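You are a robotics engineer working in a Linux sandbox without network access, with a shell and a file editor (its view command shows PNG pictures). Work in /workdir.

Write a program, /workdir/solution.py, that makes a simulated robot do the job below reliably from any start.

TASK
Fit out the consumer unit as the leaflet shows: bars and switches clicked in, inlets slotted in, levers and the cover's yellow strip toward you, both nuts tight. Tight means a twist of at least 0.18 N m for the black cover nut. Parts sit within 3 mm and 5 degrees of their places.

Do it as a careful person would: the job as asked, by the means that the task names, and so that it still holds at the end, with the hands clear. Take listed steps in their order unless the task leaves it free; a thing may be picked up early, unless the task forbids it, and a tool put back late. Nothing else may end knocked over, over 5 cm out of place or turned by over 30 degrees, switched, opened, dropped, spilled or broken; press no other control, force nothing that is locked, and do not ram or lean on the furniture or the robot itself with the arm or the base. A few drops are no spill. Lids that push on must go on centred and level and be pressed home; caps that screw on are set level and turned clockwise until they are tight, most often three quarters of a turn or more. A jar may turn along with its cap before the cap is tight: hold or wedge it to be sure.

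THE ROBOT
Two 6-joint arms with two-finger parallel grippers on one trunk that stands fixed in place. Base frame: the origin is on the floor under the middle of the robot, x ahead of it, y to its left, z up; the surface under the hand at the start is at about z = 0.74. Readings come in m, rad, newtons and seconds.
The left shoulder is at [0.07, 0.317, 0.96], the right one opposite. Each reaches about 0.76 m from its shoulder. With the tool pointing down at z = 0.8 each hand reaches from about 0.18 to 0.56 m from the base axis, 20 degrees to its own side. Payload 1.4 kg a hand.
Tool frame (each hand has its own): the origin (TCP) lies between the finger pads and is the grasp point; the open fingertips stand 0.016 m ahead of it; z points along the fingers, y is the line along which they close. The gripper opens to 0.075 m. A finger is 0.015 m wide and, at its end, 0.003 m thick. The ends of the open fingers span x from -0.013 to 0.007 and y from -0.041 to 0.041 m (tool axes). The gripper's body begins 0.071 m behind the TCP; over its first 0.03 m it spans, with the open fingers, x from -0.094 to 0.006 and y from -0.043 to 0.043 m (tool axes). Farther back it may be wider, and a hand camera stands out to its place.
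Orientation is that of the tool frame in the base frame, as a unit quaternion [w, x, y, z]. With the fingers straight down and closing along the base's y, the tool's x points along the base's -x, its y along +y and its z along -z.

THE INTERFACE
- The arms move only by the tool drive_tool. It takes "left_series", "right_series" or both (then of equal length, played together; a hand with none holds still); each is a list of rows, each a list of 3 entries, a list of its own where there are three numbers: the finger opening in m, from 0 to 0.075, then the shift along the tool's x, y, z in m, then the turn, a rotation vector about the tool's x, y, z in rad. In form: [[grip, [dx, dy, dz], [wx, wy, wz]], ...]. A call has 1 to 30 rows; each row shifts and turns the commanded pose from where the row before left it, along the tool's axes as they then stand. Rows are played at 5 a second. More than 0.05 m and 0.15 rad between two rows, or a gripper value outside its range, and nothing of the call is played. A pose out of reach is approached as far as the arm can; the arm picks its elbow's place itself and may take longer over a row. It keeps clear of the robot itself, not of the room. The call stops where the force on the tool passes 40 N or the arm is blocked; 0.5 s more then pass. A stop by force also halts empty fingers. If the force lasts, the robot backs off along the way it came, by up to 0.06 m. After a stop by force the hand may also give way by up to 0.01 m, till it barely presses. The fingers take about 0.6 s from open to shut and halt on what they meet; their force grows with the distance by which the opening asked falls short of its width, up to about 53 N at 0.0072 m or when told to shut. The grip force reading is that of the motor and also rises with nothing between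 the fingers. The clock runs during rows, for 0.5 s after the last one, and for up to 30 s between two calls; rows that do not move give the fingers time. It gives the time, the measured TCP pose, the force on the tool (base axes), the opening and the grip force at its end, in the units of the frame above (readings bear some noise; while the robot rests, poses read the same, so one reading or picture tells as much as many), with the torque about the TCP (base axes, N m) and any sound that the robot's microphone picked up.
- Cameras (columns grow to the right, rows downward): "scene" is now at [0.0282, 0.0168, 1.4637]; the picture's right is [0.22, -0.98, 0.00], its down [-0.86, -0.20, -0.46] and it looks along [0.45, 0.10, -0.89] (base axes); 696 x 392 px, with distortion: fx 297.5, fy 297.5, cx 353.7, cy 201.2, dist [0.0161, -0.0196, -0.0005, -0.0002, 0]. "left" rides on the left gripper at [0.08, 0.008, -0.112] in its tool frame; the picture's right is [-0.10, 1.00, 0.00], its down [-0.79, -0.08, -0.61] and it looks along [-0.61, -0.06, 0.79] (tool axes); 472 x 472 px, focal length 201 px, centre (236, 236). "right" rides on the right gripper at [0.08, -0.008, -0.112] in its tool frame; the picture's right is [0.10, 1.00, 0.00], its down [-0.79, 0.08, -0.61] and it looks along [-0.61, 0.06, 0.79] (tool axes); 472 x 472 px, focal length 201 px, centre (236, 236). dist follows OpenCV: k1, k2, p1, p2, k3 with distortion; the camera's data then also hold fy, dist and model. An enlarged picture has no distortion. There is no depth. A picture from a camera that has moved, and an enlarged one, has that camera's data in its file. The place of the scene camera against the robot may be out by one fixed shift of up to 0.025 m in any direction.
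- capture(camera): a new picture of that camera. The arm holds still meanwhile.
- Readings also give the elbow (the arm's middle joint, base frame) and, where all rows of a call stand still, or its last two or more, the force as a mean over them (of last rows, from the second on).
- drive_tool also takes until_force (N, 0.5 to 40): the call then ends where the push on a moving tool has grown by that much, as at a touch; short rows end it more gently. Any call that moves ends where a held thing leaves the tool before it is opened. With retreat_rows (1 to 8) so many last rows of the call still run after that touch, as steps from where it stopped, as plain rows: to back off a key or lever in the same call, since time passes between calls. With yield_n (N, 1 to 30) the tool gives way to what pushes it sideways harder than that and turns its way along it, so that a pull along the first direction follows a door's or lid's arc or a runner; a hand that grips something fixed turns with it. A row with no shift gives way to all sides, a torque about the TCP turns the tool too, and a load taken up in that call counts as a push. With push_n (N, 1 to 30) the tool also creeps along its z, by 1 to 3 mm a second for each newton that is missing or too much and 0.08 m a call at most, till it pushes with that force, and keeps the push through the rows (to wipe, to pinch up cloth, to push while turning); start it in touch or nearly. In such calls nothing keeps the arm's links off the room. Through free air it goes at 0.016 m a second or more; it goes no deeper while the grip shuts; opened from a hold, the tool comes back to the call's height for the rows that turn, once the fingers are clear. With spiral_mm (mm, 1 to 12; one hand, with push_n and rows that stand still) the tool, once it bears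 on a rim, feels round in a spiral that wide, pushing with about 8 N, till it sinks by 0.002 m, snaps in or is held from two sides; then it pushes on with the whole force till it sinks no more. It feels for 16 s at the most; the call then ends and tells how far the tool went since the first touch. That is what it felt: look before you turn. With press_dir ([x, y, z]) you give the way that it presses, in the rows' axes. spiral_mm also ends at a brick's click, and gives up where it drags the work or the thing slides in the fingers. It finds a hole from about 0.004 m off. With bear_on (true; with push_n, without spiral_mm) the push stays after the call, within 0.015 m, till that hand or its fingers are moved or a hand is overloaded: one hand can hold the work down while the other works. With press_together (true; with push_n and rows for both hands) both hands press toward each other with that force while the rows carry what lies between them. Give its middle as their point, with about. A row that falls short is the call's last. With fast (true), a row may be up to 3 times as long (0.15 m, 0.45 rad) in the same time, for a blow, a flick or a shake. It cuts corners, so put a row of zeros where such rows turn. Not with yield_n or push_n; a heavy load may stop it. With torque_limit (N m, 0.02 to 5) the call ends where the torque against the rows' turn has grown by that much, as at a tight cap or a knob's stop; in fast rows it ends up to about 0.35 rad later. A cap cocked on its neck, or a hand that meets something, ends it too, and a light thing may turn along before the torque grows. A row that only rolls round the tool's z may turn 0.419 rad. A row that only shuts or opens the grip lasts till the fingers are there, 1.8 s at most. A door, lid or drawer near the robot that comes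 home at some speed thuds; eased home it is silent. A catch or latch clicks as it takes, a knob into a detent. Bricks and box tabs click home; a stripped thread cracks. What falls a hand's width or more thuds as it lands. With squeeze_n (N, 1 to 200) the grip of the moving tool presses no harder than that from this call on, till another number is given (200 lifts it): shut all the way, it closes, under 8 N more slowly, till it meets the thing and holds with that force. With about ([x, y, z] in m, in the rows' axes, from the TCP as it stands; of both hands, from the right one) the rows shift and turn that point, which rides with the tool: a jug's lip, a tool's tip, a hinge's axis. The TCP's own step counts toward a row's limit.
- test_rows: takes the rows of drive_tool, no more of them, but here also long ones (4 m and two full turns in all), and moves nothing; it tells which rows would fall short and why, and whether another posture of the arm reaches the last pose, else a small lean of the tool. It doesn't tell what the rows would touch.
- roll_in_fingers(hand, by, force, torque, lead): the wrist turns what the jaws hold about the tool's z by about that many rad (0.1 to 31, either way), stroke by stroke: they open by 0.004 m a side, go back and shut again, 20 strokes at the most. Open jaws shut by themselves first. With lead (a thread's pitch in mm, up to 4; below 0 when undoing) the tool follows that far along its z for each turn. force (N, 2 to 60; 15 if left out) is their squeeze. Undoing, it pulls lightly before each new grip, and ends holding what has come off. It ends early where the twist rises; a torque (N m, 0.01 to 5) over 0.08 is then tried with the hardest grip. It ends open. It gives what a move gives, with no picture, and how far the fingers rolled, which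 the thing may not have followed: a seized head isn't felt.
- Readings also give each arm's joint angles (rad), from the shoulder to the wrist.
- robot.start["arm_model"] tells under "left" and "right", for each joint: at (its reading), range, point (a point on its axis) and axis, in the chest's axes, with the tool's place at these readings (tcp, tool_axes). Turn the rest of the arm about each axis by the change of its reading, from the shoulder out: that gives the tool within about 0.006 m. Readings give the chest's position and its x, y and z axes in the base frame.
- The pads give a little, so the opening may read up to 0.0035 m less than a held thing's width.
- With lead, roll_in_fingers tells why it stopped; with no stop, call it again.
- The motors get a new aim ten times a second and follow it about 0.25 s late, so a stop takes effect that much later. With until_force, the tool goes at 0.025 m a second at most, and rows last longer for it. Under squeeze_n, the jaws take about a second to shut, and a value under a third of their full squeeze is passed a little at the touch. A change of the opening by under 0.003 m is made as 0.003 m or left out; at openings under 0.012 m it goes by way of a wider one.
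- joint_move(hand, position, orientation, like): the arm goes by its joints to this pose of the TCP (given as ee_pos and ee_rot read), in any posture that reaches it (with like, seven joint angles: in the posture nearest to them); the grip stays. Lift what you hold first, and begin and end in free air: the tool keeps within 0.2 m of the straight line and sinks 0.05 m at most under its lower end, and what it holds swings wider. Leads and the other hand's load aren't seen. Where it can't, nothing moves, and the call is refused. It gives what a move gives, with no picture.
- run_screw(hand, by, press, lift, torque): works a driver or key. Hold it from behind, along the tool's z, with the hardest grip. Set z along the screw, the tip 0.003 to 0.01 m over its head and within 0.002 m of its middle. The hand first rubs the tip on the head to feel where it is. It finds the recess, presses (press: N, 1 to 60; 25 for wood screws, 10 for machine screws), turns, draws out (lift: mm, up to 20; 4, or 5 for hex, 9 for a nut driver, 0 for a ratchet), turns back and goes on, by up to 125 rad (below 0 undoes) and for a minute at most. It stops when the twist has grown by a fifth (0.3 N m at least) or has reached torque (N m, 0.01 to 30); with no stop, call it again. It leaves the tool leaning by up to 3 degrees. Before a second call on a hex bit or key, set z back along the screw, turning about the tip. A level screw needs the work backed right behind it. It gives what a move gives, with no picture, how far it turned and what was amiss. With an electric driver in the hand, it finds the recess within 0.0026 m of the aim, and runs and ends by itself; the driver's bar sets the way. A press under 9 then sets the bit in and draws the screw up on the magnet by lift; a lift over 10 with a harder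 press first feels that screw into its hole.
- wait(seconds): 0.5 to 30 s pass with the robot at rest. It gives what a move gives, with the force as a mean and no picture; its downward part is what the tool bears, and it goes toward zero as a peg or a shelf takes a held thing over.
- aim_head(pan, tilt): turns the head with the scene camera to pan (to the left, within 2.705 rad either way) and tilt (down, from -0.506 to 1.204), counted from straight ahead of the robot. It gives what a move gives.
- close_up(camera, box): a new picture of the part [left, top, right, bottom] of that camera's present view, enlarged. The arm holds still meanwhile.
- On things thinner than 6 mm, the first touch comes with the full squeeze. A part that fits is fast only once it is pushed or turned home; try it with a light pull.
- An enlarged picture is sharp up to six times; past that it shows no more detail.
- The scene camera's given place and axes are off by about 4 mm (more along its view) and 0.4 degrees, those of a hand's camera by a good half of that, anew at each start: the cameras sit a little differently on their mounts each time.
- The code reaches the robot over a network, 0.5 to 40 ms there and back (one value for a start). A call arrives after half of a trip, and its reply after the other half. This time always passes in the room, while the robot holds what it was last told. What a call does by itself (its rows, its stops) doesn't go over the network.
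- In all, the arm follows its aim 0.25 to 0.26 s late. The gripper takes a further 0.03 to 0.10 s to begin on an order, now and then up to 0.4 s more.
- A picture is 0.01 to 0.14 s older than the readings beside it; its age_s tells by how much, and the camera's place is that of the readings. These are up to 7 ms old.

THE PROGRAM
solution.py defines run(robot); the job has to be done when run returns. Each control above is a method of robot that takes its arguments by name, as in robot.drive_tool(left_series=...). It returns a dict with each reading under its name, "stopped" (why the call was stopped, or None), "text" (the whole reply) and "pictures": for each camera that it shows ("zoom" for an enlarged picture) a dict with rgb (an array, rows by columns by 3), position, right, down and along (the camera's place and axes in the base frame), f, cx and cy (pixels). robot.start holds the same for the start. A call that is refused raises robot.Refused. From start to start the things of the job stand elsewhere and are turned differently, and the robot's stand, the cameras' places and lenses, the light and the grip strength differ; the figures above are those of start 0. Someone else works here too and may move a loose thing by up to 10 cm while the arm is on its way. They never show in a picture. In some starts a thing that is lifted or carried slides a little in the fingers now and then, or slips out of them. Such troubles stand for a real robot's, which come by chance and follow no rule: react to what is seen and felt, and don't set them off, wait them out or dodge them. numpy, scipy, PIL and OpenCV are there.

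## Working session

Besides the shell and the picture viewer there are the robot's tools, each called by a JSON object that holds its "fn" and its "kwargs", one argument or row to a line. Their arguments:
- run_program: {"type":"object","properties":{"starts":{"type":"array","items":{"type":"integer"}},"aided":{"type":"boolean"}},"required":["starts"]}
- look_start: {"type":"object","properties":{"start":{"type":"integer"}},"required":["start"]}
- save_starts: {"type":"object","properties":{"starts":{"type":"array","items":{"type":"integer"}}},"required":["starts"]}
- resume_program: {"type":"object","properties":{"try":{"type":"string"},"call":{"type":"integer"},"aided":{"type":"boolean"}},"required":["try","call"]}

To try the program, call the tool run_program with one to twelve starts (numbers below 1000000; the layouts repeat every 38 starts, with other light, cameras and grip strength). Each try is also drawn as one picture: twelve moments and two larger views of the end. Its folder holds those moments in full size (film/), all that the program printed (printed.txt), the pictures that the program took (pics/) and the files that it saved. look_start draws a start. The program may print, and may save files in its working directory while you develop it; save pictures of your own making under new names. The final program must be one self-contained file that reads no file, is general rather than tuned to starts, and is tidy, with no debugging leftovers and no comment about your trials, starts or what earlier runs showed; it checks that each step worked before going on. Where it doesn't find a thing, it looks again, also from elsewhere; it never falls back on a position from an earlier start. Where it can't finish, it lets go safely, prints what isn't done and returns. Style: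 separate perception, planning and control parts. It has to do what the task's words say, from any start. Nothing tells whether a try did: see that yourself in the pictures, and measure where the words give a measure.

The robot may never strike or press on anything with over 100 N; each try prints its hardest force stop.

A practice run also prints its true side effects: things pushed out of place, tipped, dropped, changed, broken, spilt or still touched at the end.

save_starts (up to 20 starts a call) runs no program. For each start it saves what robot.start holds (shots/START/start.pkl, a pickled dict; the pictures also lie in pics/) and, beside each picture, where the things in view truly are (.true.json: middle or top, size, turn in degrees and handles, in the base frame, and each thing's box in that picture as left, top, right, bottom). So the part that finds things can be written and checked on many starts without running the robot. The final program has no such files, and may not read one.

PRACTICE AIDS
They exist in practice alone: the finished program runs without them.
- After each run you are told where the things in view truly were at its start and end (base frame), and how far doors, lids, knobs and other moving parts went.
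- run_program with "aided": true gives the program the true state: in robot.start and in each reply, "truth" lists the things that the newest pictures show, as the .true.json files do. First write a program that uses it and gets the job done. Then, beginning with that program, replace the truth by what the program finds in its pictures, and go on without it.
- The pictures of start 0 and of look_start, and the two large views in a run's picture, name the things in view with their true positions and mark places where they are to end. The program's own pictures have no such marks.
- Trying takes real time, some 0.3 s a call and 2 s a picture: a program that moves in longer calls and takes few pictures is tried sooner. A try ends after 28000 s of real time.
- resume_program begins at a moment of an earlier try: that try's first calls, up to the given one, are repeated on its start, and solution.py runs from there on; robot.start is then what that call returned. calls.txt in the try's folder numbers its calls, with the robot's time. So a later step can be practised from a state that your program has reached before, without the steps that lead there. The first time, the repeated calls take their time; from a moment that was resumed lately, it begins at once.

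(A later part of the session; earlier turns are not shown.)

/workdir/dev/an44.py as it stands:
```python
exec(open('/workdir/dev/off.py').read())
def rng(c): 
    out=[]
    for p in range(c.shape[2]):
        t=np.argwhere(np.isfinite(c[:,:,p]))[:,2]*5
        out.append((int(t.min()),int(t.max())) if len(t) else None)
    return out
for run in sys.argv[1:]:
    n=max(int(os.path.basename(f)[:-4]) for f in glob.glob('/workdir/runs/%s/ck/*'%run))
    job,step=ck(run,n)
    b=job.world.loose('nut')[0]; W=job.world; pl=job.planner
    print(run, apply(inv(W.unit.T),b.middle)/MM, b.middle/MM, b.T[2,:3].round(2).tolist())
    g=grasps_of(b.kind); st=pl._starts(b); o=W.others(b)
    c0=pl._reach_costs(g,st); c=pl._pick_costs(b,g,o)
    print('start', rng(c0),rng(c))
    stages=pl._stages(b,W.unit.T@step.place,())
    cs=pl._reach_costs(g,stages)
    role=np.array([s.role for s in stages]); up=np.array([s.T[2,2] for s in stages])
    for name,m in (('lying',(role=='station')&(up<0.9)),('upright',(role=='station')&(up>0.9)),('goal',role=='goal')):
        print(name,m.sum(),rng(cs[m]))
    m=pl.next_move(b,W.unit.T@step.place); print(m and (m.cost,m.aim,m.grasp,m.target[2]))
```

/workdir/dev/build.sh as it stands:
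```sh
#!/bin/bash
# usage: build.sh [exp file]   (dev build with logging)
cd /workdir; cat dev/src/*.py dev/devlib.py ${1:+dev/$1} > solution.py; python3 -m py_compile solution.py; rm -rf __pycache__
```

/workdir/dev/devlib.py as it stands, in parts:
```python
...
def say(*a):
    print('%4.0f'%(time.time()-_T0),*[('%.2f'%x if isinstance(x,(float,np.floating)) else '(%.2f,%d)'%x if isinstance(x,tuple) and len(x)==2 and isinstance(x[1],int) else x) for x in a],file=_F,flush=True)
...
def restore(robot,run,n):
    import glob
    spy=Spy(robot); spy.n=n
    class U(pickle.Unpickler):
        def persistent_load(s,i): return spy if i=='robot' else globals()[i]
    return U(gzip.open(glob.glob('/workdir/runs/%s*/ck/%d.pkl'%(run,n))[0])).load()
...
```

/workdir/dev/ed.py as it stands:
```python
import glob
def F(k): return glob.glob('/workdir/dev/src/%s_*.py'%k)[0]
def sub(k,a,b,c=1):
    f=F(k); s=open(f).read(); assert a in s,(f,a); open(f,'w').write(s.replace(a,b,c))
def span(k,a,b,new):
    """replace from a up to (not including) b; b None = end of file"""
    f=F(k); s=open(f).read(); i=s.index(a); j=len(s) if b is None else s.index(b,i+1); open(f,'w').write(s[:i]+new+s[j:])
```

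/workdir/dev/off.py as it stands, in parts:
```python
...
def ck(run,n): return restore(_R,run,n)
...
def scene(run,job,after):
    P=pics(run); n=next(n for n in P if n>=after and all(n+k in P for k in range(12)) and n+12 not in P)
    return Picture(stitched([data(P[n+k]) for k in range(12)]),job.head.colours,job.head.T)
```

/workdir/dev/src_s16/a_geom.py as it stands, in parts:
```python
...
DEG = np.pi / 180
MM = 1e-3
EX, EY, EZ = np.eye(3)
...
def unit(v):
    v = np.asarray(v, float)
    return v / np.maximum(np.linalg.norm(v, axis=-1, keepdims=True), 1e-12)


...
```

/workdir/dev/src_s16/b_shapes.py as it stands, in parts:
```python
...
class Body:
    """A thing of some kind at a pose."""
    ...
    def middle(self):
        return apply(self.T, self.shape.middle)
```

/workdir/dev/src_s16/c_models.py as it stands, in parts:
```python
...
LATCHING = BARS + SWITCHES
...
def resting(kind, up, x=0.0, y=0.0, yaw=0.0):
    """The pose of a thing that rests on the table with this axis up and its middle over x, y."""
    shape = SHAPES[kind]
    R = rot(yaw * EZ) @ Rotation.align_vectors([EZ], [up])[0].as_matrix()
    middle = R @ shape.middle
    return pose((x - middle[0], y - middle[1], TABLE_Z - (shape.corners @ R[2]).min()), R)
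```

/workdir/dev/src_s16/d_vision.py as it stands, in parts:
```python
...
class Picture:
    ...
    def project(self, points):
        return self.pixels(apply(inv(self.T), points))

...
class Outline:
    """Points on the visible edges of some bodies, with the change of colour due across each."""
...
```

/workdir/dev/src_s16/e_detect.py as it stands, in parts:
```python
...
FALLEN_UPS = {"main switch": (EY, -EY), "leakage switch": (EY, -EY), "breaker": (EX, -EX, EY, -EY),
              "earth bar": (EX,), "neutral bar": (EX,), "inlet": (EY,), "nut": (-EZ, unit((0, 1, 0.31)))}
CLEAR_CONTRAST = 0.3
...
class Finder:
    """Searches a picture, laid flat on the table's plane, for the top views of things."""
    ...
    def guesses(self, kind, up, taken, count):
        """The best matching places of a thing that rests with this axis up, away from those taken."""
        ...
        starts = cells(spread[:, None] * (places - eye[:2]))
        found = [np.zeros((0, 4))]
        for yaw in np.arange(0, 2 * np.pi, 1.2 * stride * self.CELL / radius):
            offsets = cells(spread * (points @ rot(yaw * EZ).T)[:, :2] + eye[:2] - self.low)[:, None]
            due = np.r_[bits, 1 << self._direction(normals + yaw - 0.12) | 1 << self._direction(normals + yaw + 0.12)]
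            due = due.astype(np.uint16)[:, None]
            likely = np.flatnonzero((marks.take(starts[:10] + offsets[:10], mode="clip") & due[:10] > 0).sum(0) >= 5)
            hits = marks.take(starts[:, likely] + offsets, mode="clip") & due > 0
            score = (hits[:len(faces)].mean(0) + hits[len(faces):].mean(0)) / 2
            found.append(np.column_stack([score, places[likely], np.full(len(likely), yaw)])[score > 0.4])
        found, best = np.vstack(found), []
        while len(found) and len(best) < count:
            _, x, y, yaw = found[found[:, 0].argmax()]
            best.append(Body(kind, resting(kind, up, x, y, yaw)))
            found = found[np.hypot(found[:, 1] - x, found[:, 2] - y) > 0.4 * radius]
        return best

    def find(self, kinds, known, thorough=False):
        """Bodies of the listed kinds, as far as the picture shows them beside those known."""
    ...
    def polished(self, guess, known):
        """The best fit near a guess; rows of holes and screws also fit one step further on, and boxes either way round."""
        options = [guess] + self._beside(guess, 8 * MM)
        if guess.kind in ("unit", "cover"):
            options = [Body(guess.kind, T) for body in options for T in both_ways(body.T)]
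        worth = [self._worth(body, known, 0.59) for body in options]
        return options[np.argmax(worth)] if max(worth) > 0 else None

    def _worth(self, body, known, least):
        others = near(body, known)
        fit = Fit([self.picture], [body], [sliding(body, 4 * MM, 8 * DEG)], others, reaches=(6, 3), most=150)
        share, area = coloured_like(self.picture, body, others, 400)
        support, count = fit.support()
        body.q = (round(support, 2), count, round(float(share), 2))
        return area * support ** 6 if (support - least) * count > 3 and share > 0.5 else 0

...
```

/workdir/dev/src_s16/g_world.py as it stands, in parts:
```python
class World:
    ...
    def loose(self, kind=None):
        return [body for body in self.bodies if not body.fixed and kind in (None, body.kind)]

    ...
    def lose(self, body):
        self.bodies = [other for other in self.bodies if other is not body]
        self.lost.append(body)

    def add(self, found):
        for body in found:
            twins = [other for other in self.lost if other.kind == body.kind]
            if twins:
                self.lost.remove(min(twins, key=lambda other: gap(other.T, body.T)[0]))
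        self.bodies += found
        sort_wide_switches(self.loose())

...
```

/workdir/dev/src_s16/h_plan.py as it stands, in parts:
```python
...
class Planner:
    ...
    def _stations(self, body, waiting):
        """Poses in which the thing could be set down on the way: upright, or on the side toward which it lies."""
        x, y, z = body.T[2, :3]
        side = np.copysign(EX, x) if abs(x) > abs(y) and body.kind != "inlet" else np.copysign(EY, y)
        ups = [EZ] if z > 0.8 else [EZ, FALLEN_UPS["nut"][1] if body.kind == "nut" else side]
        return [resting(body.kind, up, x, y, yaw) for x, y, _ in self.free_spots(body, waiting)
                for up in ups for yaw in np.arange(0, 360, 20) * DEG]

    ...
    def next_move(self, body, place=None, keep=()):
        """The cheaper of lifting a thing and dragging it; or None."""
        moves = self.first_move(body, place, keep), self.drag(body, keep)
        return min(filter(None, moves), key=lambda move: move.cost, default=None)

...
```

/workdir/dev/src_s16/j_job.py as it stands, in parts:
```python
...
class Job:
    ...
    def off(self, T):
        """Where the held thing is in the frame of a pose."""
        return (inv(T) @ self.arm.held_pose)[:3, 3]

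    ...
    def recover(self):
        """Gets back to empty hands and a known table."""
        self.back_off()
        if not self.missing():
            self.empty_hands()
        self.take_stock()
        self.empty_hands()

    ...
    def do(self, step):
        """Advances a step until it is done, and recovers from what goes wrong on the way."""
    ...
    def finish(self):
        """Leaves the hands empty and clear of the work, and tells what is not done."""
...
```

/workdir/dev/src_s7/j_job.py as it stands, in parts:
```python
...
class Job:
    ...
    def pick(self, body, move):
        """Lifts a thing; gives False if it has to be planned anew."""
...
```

View /tmp/m.png

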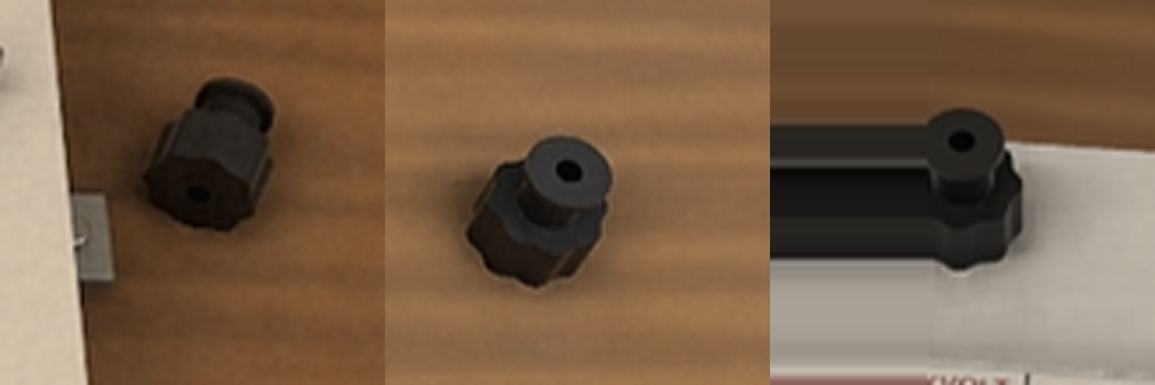

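```bash
cd /workdir/dev; cat > an45.py <<'E'
exec(open('/workdir/dev/off.py').read())
for run in sys.argv[1:]:
    n=max(int(os.path.basename(f)[:-4]) for f in glob.glob('/workdir/runs/%s/ck/*'%run))
    job,step=ck(run,n); W=job.world
    b=W.loose('nut')[0]; W.lose(b)
    p=scene(run,job,n-14); f=Finder(p)
    for ups in ((-EZ,),(EY,),(unit((0,1,0.31)),),(-EZ,EY,unit((0,1,0.31)))):
        FALLEN_UPS['nut']=ups
        r=f.find(['nut'],W.bodies,True)
        print(run,len(ups),[(b.middle/MM,b.T[2,:3].round(2).tolist(),b.q) for b in r])
E
python3 an45.py 060_start210 060_start212 060_start211 2>&1
```

```text
060_start210 1 [(array([ 568.2, -247.8,  753.2]), [0.0, 0.0, -1.0], (0.71, 91, 0.64))]
060_start210 1 []
060_start210 1 []
060_start210 3 [(array([ 568.2, -247.8,  753.2]), [0.0, 0.0, -1.0], (0.71, 91, 0.64))]
060_start212 1 [(array([ 472.2, -341.6,  753.2]), [0.0, 0.0, -1.0], (0.88, 87, 0.68))]
060_start212 1 []
060_start212 1 []
060_start212 3 [(array([ 472.2, -341.6,  753.2]), [0.0, 0.0, -1.0], (0.88, 87, 0.68))]
060_start211 1 [(array([621.9,   9.7, 753.2]), [0.0, 0.0, -1.0], (0.81, 14, 0.92))]
060_start211 1 [(array([618.5,   9.6, 753.2]), [0.0, 0.0, 1.0], (0.79, 21, 0.78))]
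060_start211 1 [(array([618.5,   9.6, 753.2]), [0.0, 0.0, 1.0], (0.79, 21, 0.78))]
060_start211 3 [(array([621.9,   9.7, 753.2]), [0.0, 0.0, -1.0], (0.81, 14, 0.92))]
```

```bash
cd /workdir/dev; cat > an45.py <<'E'
exec(open('/workdir/dev/off.py').read())
run=sys.argv[1]
n=max(int(os.path.basename(f)[:-4]) for f in glob.glob('/workdir/runs/%s/ck/*'%run))
job,step=ck(run,n); W=job.world
b=W.loose('nut')[0]; W.lose(b)
print(W.unit.T[:3,3])
p=scene(run,job,n-14); f=Finder(p); ims=[]
for up in (-EZ,EY,unit((0,1,0.31))):
    for g in f.guesses('nut',up,W.bodies,4):
        m0=g.middle/MM; a0=g.T[:3,2].round(2).tolist(); w=f._worth(g,W.bodies,0.41)
        print(up,m0,a0,g.middle/MM,g.T[:3,2].round(2).tolist(),round(w,3),g.q)
    R=[]
    for yaw in np.arange(0,360,15)*DEG:
      for dx,dy in itertools.product((-4,0,4),repeat=2):
        g=Body('nut',resting('nut',up,b.middle[0]+dx*MM,b.middle[1]+dy*MM,yaw)); R.append((f._worth(g,W.bodies,0.41),g))
    w,g=max(R,key=lambda r:r[0]); print('  best',round(w,3),g.middle/MM,g.T[:3,2].round(2).tolist(),g.q)
    u=p.project(b.middle); im=cv2.resize(cv2.getRectSubPix(np.ascontiguousarray(p.rgb[:,:,::-1]),(100,100),tuple(map(float,u))),None,fx=4,fy=4,interpolation=cv2.INTER_CUBIC)
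    for q in Outline(p,[g]).pixels: cv2.circle(im,tuple(((q-u+50)*4).astype(int).tolist()),1,(0,255,0),-1)
    ims.append(im)
cv2.imwrite('/tmp/m.png',np.hstack(ims))
E
python3 an45.py 060_start210 2>&1
```

```text
[ 0.6 -0.0  0.7]
[-0.0 -0.0 -1.0] [ 567.5 -247.5  753.2] [0.0, -0.0, -1.0] [ 568.2 -247.8  753.2] [0.0, -0.0, -1.0] 0.255 (0.71, 91, 0.64)
[-0.0 -0.0 -1.0] [ 575.0 -255.0  753.2] [-0.0, -0.0, -1.0] [ 574.9 -252.9  753.2] [-0.0, -0.0, -1.0] 0 (0.36, 88, 0.63)
[-0.0 -0.0 -1.0] [ 560.0 -242.5  753.2] [0.0, -0.0, -1.0] [ 560.9 -244.6  753.2] [0.0, -0.0, -1.0] 0 (0.37, 92, 0.47)
[-0.0 -0.0 -1.0] [ 580.0 -247.5  753.2] [-0.0, -0.0, -1.0] [ 576.7 -248.6  753.2] [-0.0, -0.0, -1.0] 0 (0.35, 90, 0.62)
  best 0.38 [ 568.3 -247.6  753.2] [-0.0, -0.0, -1.0] (0.75, 88, 0.65)
[0.0 1.0 0.0] [ 570.0 -245.0  752.0] [-0.2, -0.98, 0.0] [ 571.9 -244.6  752.0] [-0.11, -0.99, 0.0] 0 (0.44, 88, 0.69)
[0.0 1.0 0.0] [ 560.0 -245.0  752.0] [-0.2, -0.98, 0.0] [ 558.7 -245.5  752.0] [-0.19, -0.98, 0.0] 0 (0.25, 88, 0.35)
[0.0 1.0 0.0] [ 565.0 -252.5  752.0] [0.24, 0.97, 0.0] [ 562.4 -250.1  752.0] [0.28, 0.96, 0.0] 0 (0.34, 91, 0.52)
[0.0 1.0 0.0] [ 575.0 -252.5  752.0] [-0.46, -0.89, 0.0] [ 574.3 -250.1  752.0] [-0.44, -0.9, 0.0] 0 (0.28, 98, 0.7)
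  best 1.117 [ 569.6 -248.1  752.0] [-0.9, 0.43, 0.0] (0.9, 116, 0.65)
[0.0 1.0 0.3] [ 572.5 -250.0  752.4] [-0.92, 0.27, 0.3] [ 571.2 -249.2  752.4] [-0.88, 0.36, 0.3] 0.11 (0.6, 89, 0.68)
[0.0 1.0 0.3] [ 562.5 -245.0  752.4] [0.7, -0.64, 0.3] [ 564.7 -244.5  752.4] [0.68, -0.67, 0.3] 0 (0.35, 108, 0.64)
[0.0 1.0 0.3] [ 565.0 -255.0  752.4] [-0.92, -0.25, 0.3] [ 565.2 -254.9  752.4] [-0.92, -0.25, 0.3] 0 (0.11, 103, 0.42)
[0.0 1.0 0.3] [ 577.5 -242.5  752.4] [-0.96, 0.01, 0.3] [ 577.9 -245.0  752.4] [-0.95, -0.04, 0.3] 0 (0.2, 99, 0.6)
  best 0.124 [ 571.3 -249.4  752.4] [-0.89, 0.35, 0.3] (0.59, 91, 0.72)
```

View /tmp/m.png

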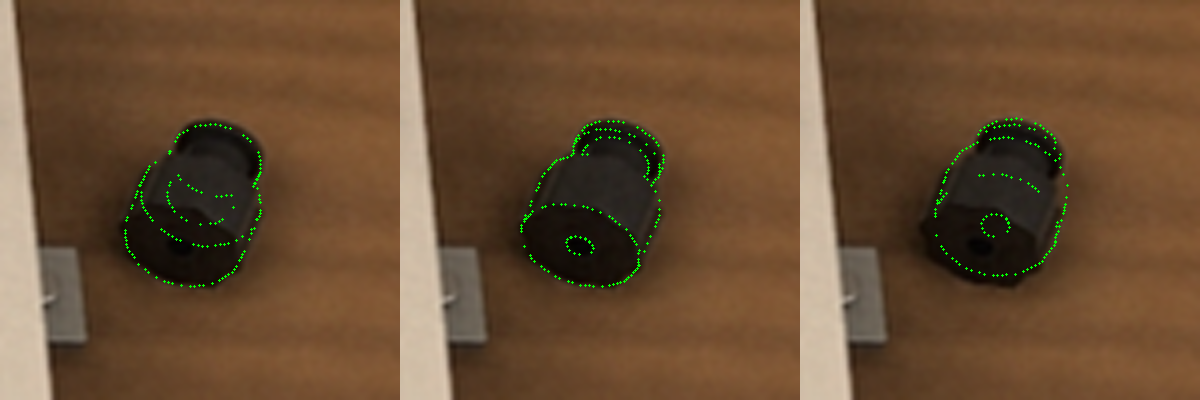

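```bash
cd /workdir/dev; cat > _e.py <<'E'
from ed import *
sub('e','"nut": (-EZ, unit((0, 1, 0.31)))}','"nut": (-EZ, EY)}')
sub('e','''            score = (hits[:len(faces)].mean(0) + hits[len(faces):].mean(0)) / 2
''','''            score = sum(part.sum(0) / max(len(part), 1) for part in np.split(hits, [len(faces)])) / 2
''')
sub('e','''        worth = [self._worth(body, known, 0.59) for body in options]
''','''        if guess.kind == "nut" and guess.T[2, 2] < 0.9:  # its outline hardly tells which way it has fallen
            options += [Body("nut", resting("nut", EY, *guess.middle[:2], yaw)) for yaw in np.arange(0, 360, 20) * DEG]
        worth = [self._worth(body, known, 0.59) for body in options]
''')
sub('h','''[EZ, FALLEN_UPS["nut"][1] if body.kind == "nut" else side]''','''[EZ, side]''')
E
python3 _e.py; cat > an45.py <<'E'
exec(open('/workdir/dev/off.py').read())
for run in sys.argv[1:]:
    n=max(int(os.path.basename(f)[:-4]) for f in glob.glob('/workdir/runs/%s/ck/*'%run))
    job,step=ck(run,n); W=job.world
    b=W.loose('nut')[0]; W.lose(b)
    p=scene(run,job,n-14); f=Finder(p)
    r=f.find(['nut'],W.bodies,True); W.add(r)
    print(run,[(b.middle/MM,b.T[2,:3].round(2).tolist(),b.q) for b in r])
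    m=job.planner.next_move(r[0],W.unit.T@step.place); print(m and (m.cost,m.aim,m.grasp,m.target[2],np.arccos(-m.pick[2,2])/DEG,np.arccos(-m.place[2,2])/DEG))
E
python3 an45.py 060_start210 060_start212 060_start211 2>&1; cat exp22.py exp23.py; grep -n "CK .* drop" ../runs/060_start21[02]/log.txt
```

```text
060_start210 [(array([ 569.6, -248.1,  752.0]), [0.0, 1.0, 0.0], (0.9, 116, 0.64))]
(np.float32(3.6653454), 'set down', (np.int64(1), np.int64(0), np.int64(39)), array([0.0, 1.0, 0.0, 0.8]), np.float64(14.999999999999995), np.float64(15.000000000000018))
060_start212 [(array([ 472.2, -341.6,  753.2]), [0.0, 0.0, -1.0], (0.88, 87, 0.68))]
None
060_start211 [(array([621.9,   9.7, 753.2]), [0.0, 0.0, -1.0], (0.81, 14, 0.92))]
None

def run(robot):
  S=int(''.join(itertools.takewhile(str.isdigit,os.getcwd().split('start')[-1])))
  run_,call,count=TABLE[S]
  job,step=restore(robot,run_,call)[:2]
  try:
    for st in job.steps[[s.name for s in job.steps].index(step.name):][:count]:
        job.do(st)
    job.use(None)
  except Exception: say(traceback.format_exc())
  finish()

def run(robot):
  S=int(''.join(itertools.takewhile(str.isdigit,os.getcwd().split('start')[-1])))
  job,step,move=restore(robot,*{148:('050_start148',300),110:('049_start110',335)}[S]); arm=job.arm
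  try:
    seat=move.target
    drop = (seat - job.world.unit.T @ step.place)[2, 3]
    step=step._replace(mouth=max(step.mouth - drop, 0))
    for k in range(3):
        say('RESULT',job.insert(step,seat),err(seat,arm.held_pose),arm.force)
        if k<2: job.carry(raised(seat, step.mouth + 12 * MM)); job.look()
    job.let_go()
  except Exception: say(traceback.format_exc())
  finish()
../runs/060_start210/log.txt:93: 242   CK 138 drop
../runs/060_start210/log.txt:491:1255   CK 757 drop
../runs/060_start210/log.txt:607:1708   CK 931 drop
../runs/060_start210/log.txt:730:2403   CK 1164 drop
../runs/060_start212/log.txt:75: 220   CK 119 drop
../runs/060_start212/log.txt:434:1204   CK 652 drop
../runs/060_start212/log.txt:556:1656   CK 834 drop
../runs/060_start212/log.txt:659:2259   CK 1027 drop
```

```bash
cd /workdir/dev; python3 an44.py 060_start212 2>&1
```

```text
060_start212 [338.3  -3.6  13.2] [ 472.0 -341.6  753.2] [0.0, 0.0, -1.0]
start [None, None, None, None, (55, 140), (40, 125), None, None] [None, None, None, None, (55, 140), (40, 125), None, None]
lying 108 [None, None, None, None, None, None, None, None]
upright 108 [(230, 320), (220, 310), (230, 325), (215, 310), (235, 320), (220, 305), (230, 325), (215, 310)]
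goal 24 [(200, 345), (195, 340), (200, 345), (195, 340), (200, 340), (200, 340), (200, 345), (195, 340)]
None
```

```bash
cd /workdir/dev; cat > _e.py <<'E'
from ed import *
sub('h','''abs(x) > abs(y) and body.kind != "inlet" else''','''abs(x) > abs(y) and body.kind in LATCHING else''')
E
python3 _e.py; python3 an44.py 060_start212 2>&1;  python3 an45.py 060_start212 2>&1; cat res.sh; sed -n '/def restore/,/^def /p' devlib.py; sed -n '/def checkpoint/,/^def /p' devlib.py
```

```text
060_start212 [338.3  -3.6  13.2] [ 472.0 -341.6  753.2] [0.0, 0.0, -1.0]
start [None, None, None, None, (55, 140), (40, 125), None, None] [None, None, None, None, (55, 140), (40, 125), None, None]
lying 108 [(145, 230), (130, 215), (175, 180), (180, 185), (145, 230), (130, 215), (145, 230), (130, 215)]
upright 108 [(230, 320), (220, 310), (230, 325), (215, 310), (235, 320), (220, 305), (230, 325), (215, 310)]
goal 24 [(200, 345), (195, 340), (200, 345), (195, 340), (200, 340), (200, 340), (200, 345), (195, 340)]
(np.float32(3.9949338), 'set down', (np.int64(1), np.int64(4), np.int64(28)), array([0.0, 1.0, 0.0, 0.8]))
060_start212 [(array([ 472.2, -341.6,  753.2]), [0.0, 0.0, -1.0], (0.88, 87, 0.68))]
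(np.float32(3.994688), 'set down', (np.int64(1), np.int64(4), np.int64(28)), array([0.0, 1.0, 0.0, 0.8]), np.float64(49.999999999999986), np.float64(35.00000000000001))
#!/bin/bash
# res.sh RUN CALL [COUNT]: build a resume program
cd /workdir/dev; sed "s/RUN/'$1'/; s/CALL/$2/; s/COUNT/${3:-19}/" exp21.py > /workdir/dev/_e.py; ./build.sh _e.py
def restore(robot,run,n):
    import glob
    spy=Spy(robot); spy.n=n
    class U(pickle.Unpickler):
        def persistent_load(s,i): return spy if i=='robot' else globals()[i]
    return U(gzip.open(glob.glob('/workdir/runs/%s*/ck/%d.pkl'%(run,n))[0])).load()
_TR=collections.Counter()
def count_trouble(step):
def checkpoint(job,tag,*extra):
    os.makedirs('ck',exist_ok=True)
    with gzip.open('ck/%d.pkl'%job.robot.n,'wb',1) as f: _P(f).dump((job,)+extra)
    say('  CK',job.robot.n,tag)
    import ctypes; ctypes.CDLL('libc.so.6').malloc_trim(0)
def restore(robot,run,n):
```

```bash
cd /workdir/dev; cat > exp25.py <<'E'

def run(robot):
  S=int(''.join(itertools.takewhile(str.isdigit,os.getcwd().split('start')[-1])))
  job,step=restore(robot,*{210:('060_start210',1164),212:('060_start212',1027)}[S])[:2]
  try:
    job.recover()
    for st in job.steps[[s.name for s in job.steps].index(step.name):]:
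        job.do(st)
    job.finish()
  except Exception: say(traceback.format_exc())
  finish()
E
./build.sh exp25.py
```

```text
(no output)
```

{"fn": "resume_program", "kwargs": {
  "try": "060_start212",
  "call": 1027
}}

```text
start 212: the program ran to its end; ended at 2176 s after 166 calls; force stops 0; side effects: none; picture: runs/061_start212/film.png
truly, at the start (base frame, m): cable inlet middle [0.291, 0.169, 0.758], turned 108.0 degrees; cable inlet middle [0.234, 0.156, 0.758], turned 101.0 degrees; cable inlet middle [0.553, 0.133, 0.758], turned 144.0 degrees; cable inlet middle [0.266, 0.027, 0.758], turned -88.0 degrees; white front cover middle [0.387, -0.382, 0.763], turned -110.0 degrees; red main switch middle [0.603, 0.23, 0.758], turned -100.0 degrees; blue earth leakage switch middle [0.511, 0.412, 0.758], turned 109.0 degrees; narrow circuit breaker middle [0.507, 0.203, 0.776], turned -88.0 degrees; narrow circuit breaker middle [0.374, 0.414, 0.776], turned -87.0 degrees; narrow circuit breaker middle [0.493, 0.297, 0.776], turned -69.0 degrees; blue earth leakage switch middle [0.249, 0.349, 0.758], turned 93.0 degrees; narrow circuit breaker middle [0.363, 0.349, 0.776], turned -94.0 degrees; narrow circuit breaker middle [0.393, 0.273, 0.776], turned -88.0 degrees; narrow circuit breaker middle [0.373, 0.215, 0.776], turned -88.0 degrees; green earth bar middle [0.328, 0.276, 0.746], turned -78.0 degrees; blue neutral bar middle [0.227, 0.461, 0.746], turned -143.0 degrees
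truly, at the end (base frame, m): cable inlet middle [0.523, 0.037, 0.762], turned 93.0 degrees; cable inlet middle [0.525, -0.018, 0.762], turned 92.0 degrees; cable inlet middle [0.52, 0.093, 0.762], turned -88.0 degrees; white front cover middle [0.443, 0.007, 0.785], turned -88.0 degrees; red main switch middle [0.44, 0.097, 0.783], turned -88.0 degrees; blue earth leakage switch middle [0.445, -0.03, 0.783], turned -88.0 degrees; narrow circuit breaker middle [0.446, -0.057, 0.783], turned -88.0 degrees; narrow circuit breaker middle [0.448, -0.094, 0.783], turned -88.0 degrees; narrow circuit breaker middle [0.443, 0.015, 0.783], turned -88.0 degrees; blue earth leakage switch middle [0.442, 0.061, 0.782], turned -88.0 degrees; narrow circuit breaker middle [0.447, -0.076, 0.783], turned -88.0 degrees; narrow circuit breaker middle [0.444, -0.003, 0.783], turned -88.0 degrees; narrow circuit breaker middle [0.443, 0.034, 0.783], turned -88.0 degrees; green earth bar middle [0.375, 0.084, 0.756], turned 92.0 degrees; blue neutral bar middle [0.378, 0.004, 0.756], turned -88.0 degrees; blue neutral bar middle [0.381, -0.076, 0.756], turned 92.0 degrees
The consumer unit is fitted out.
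```

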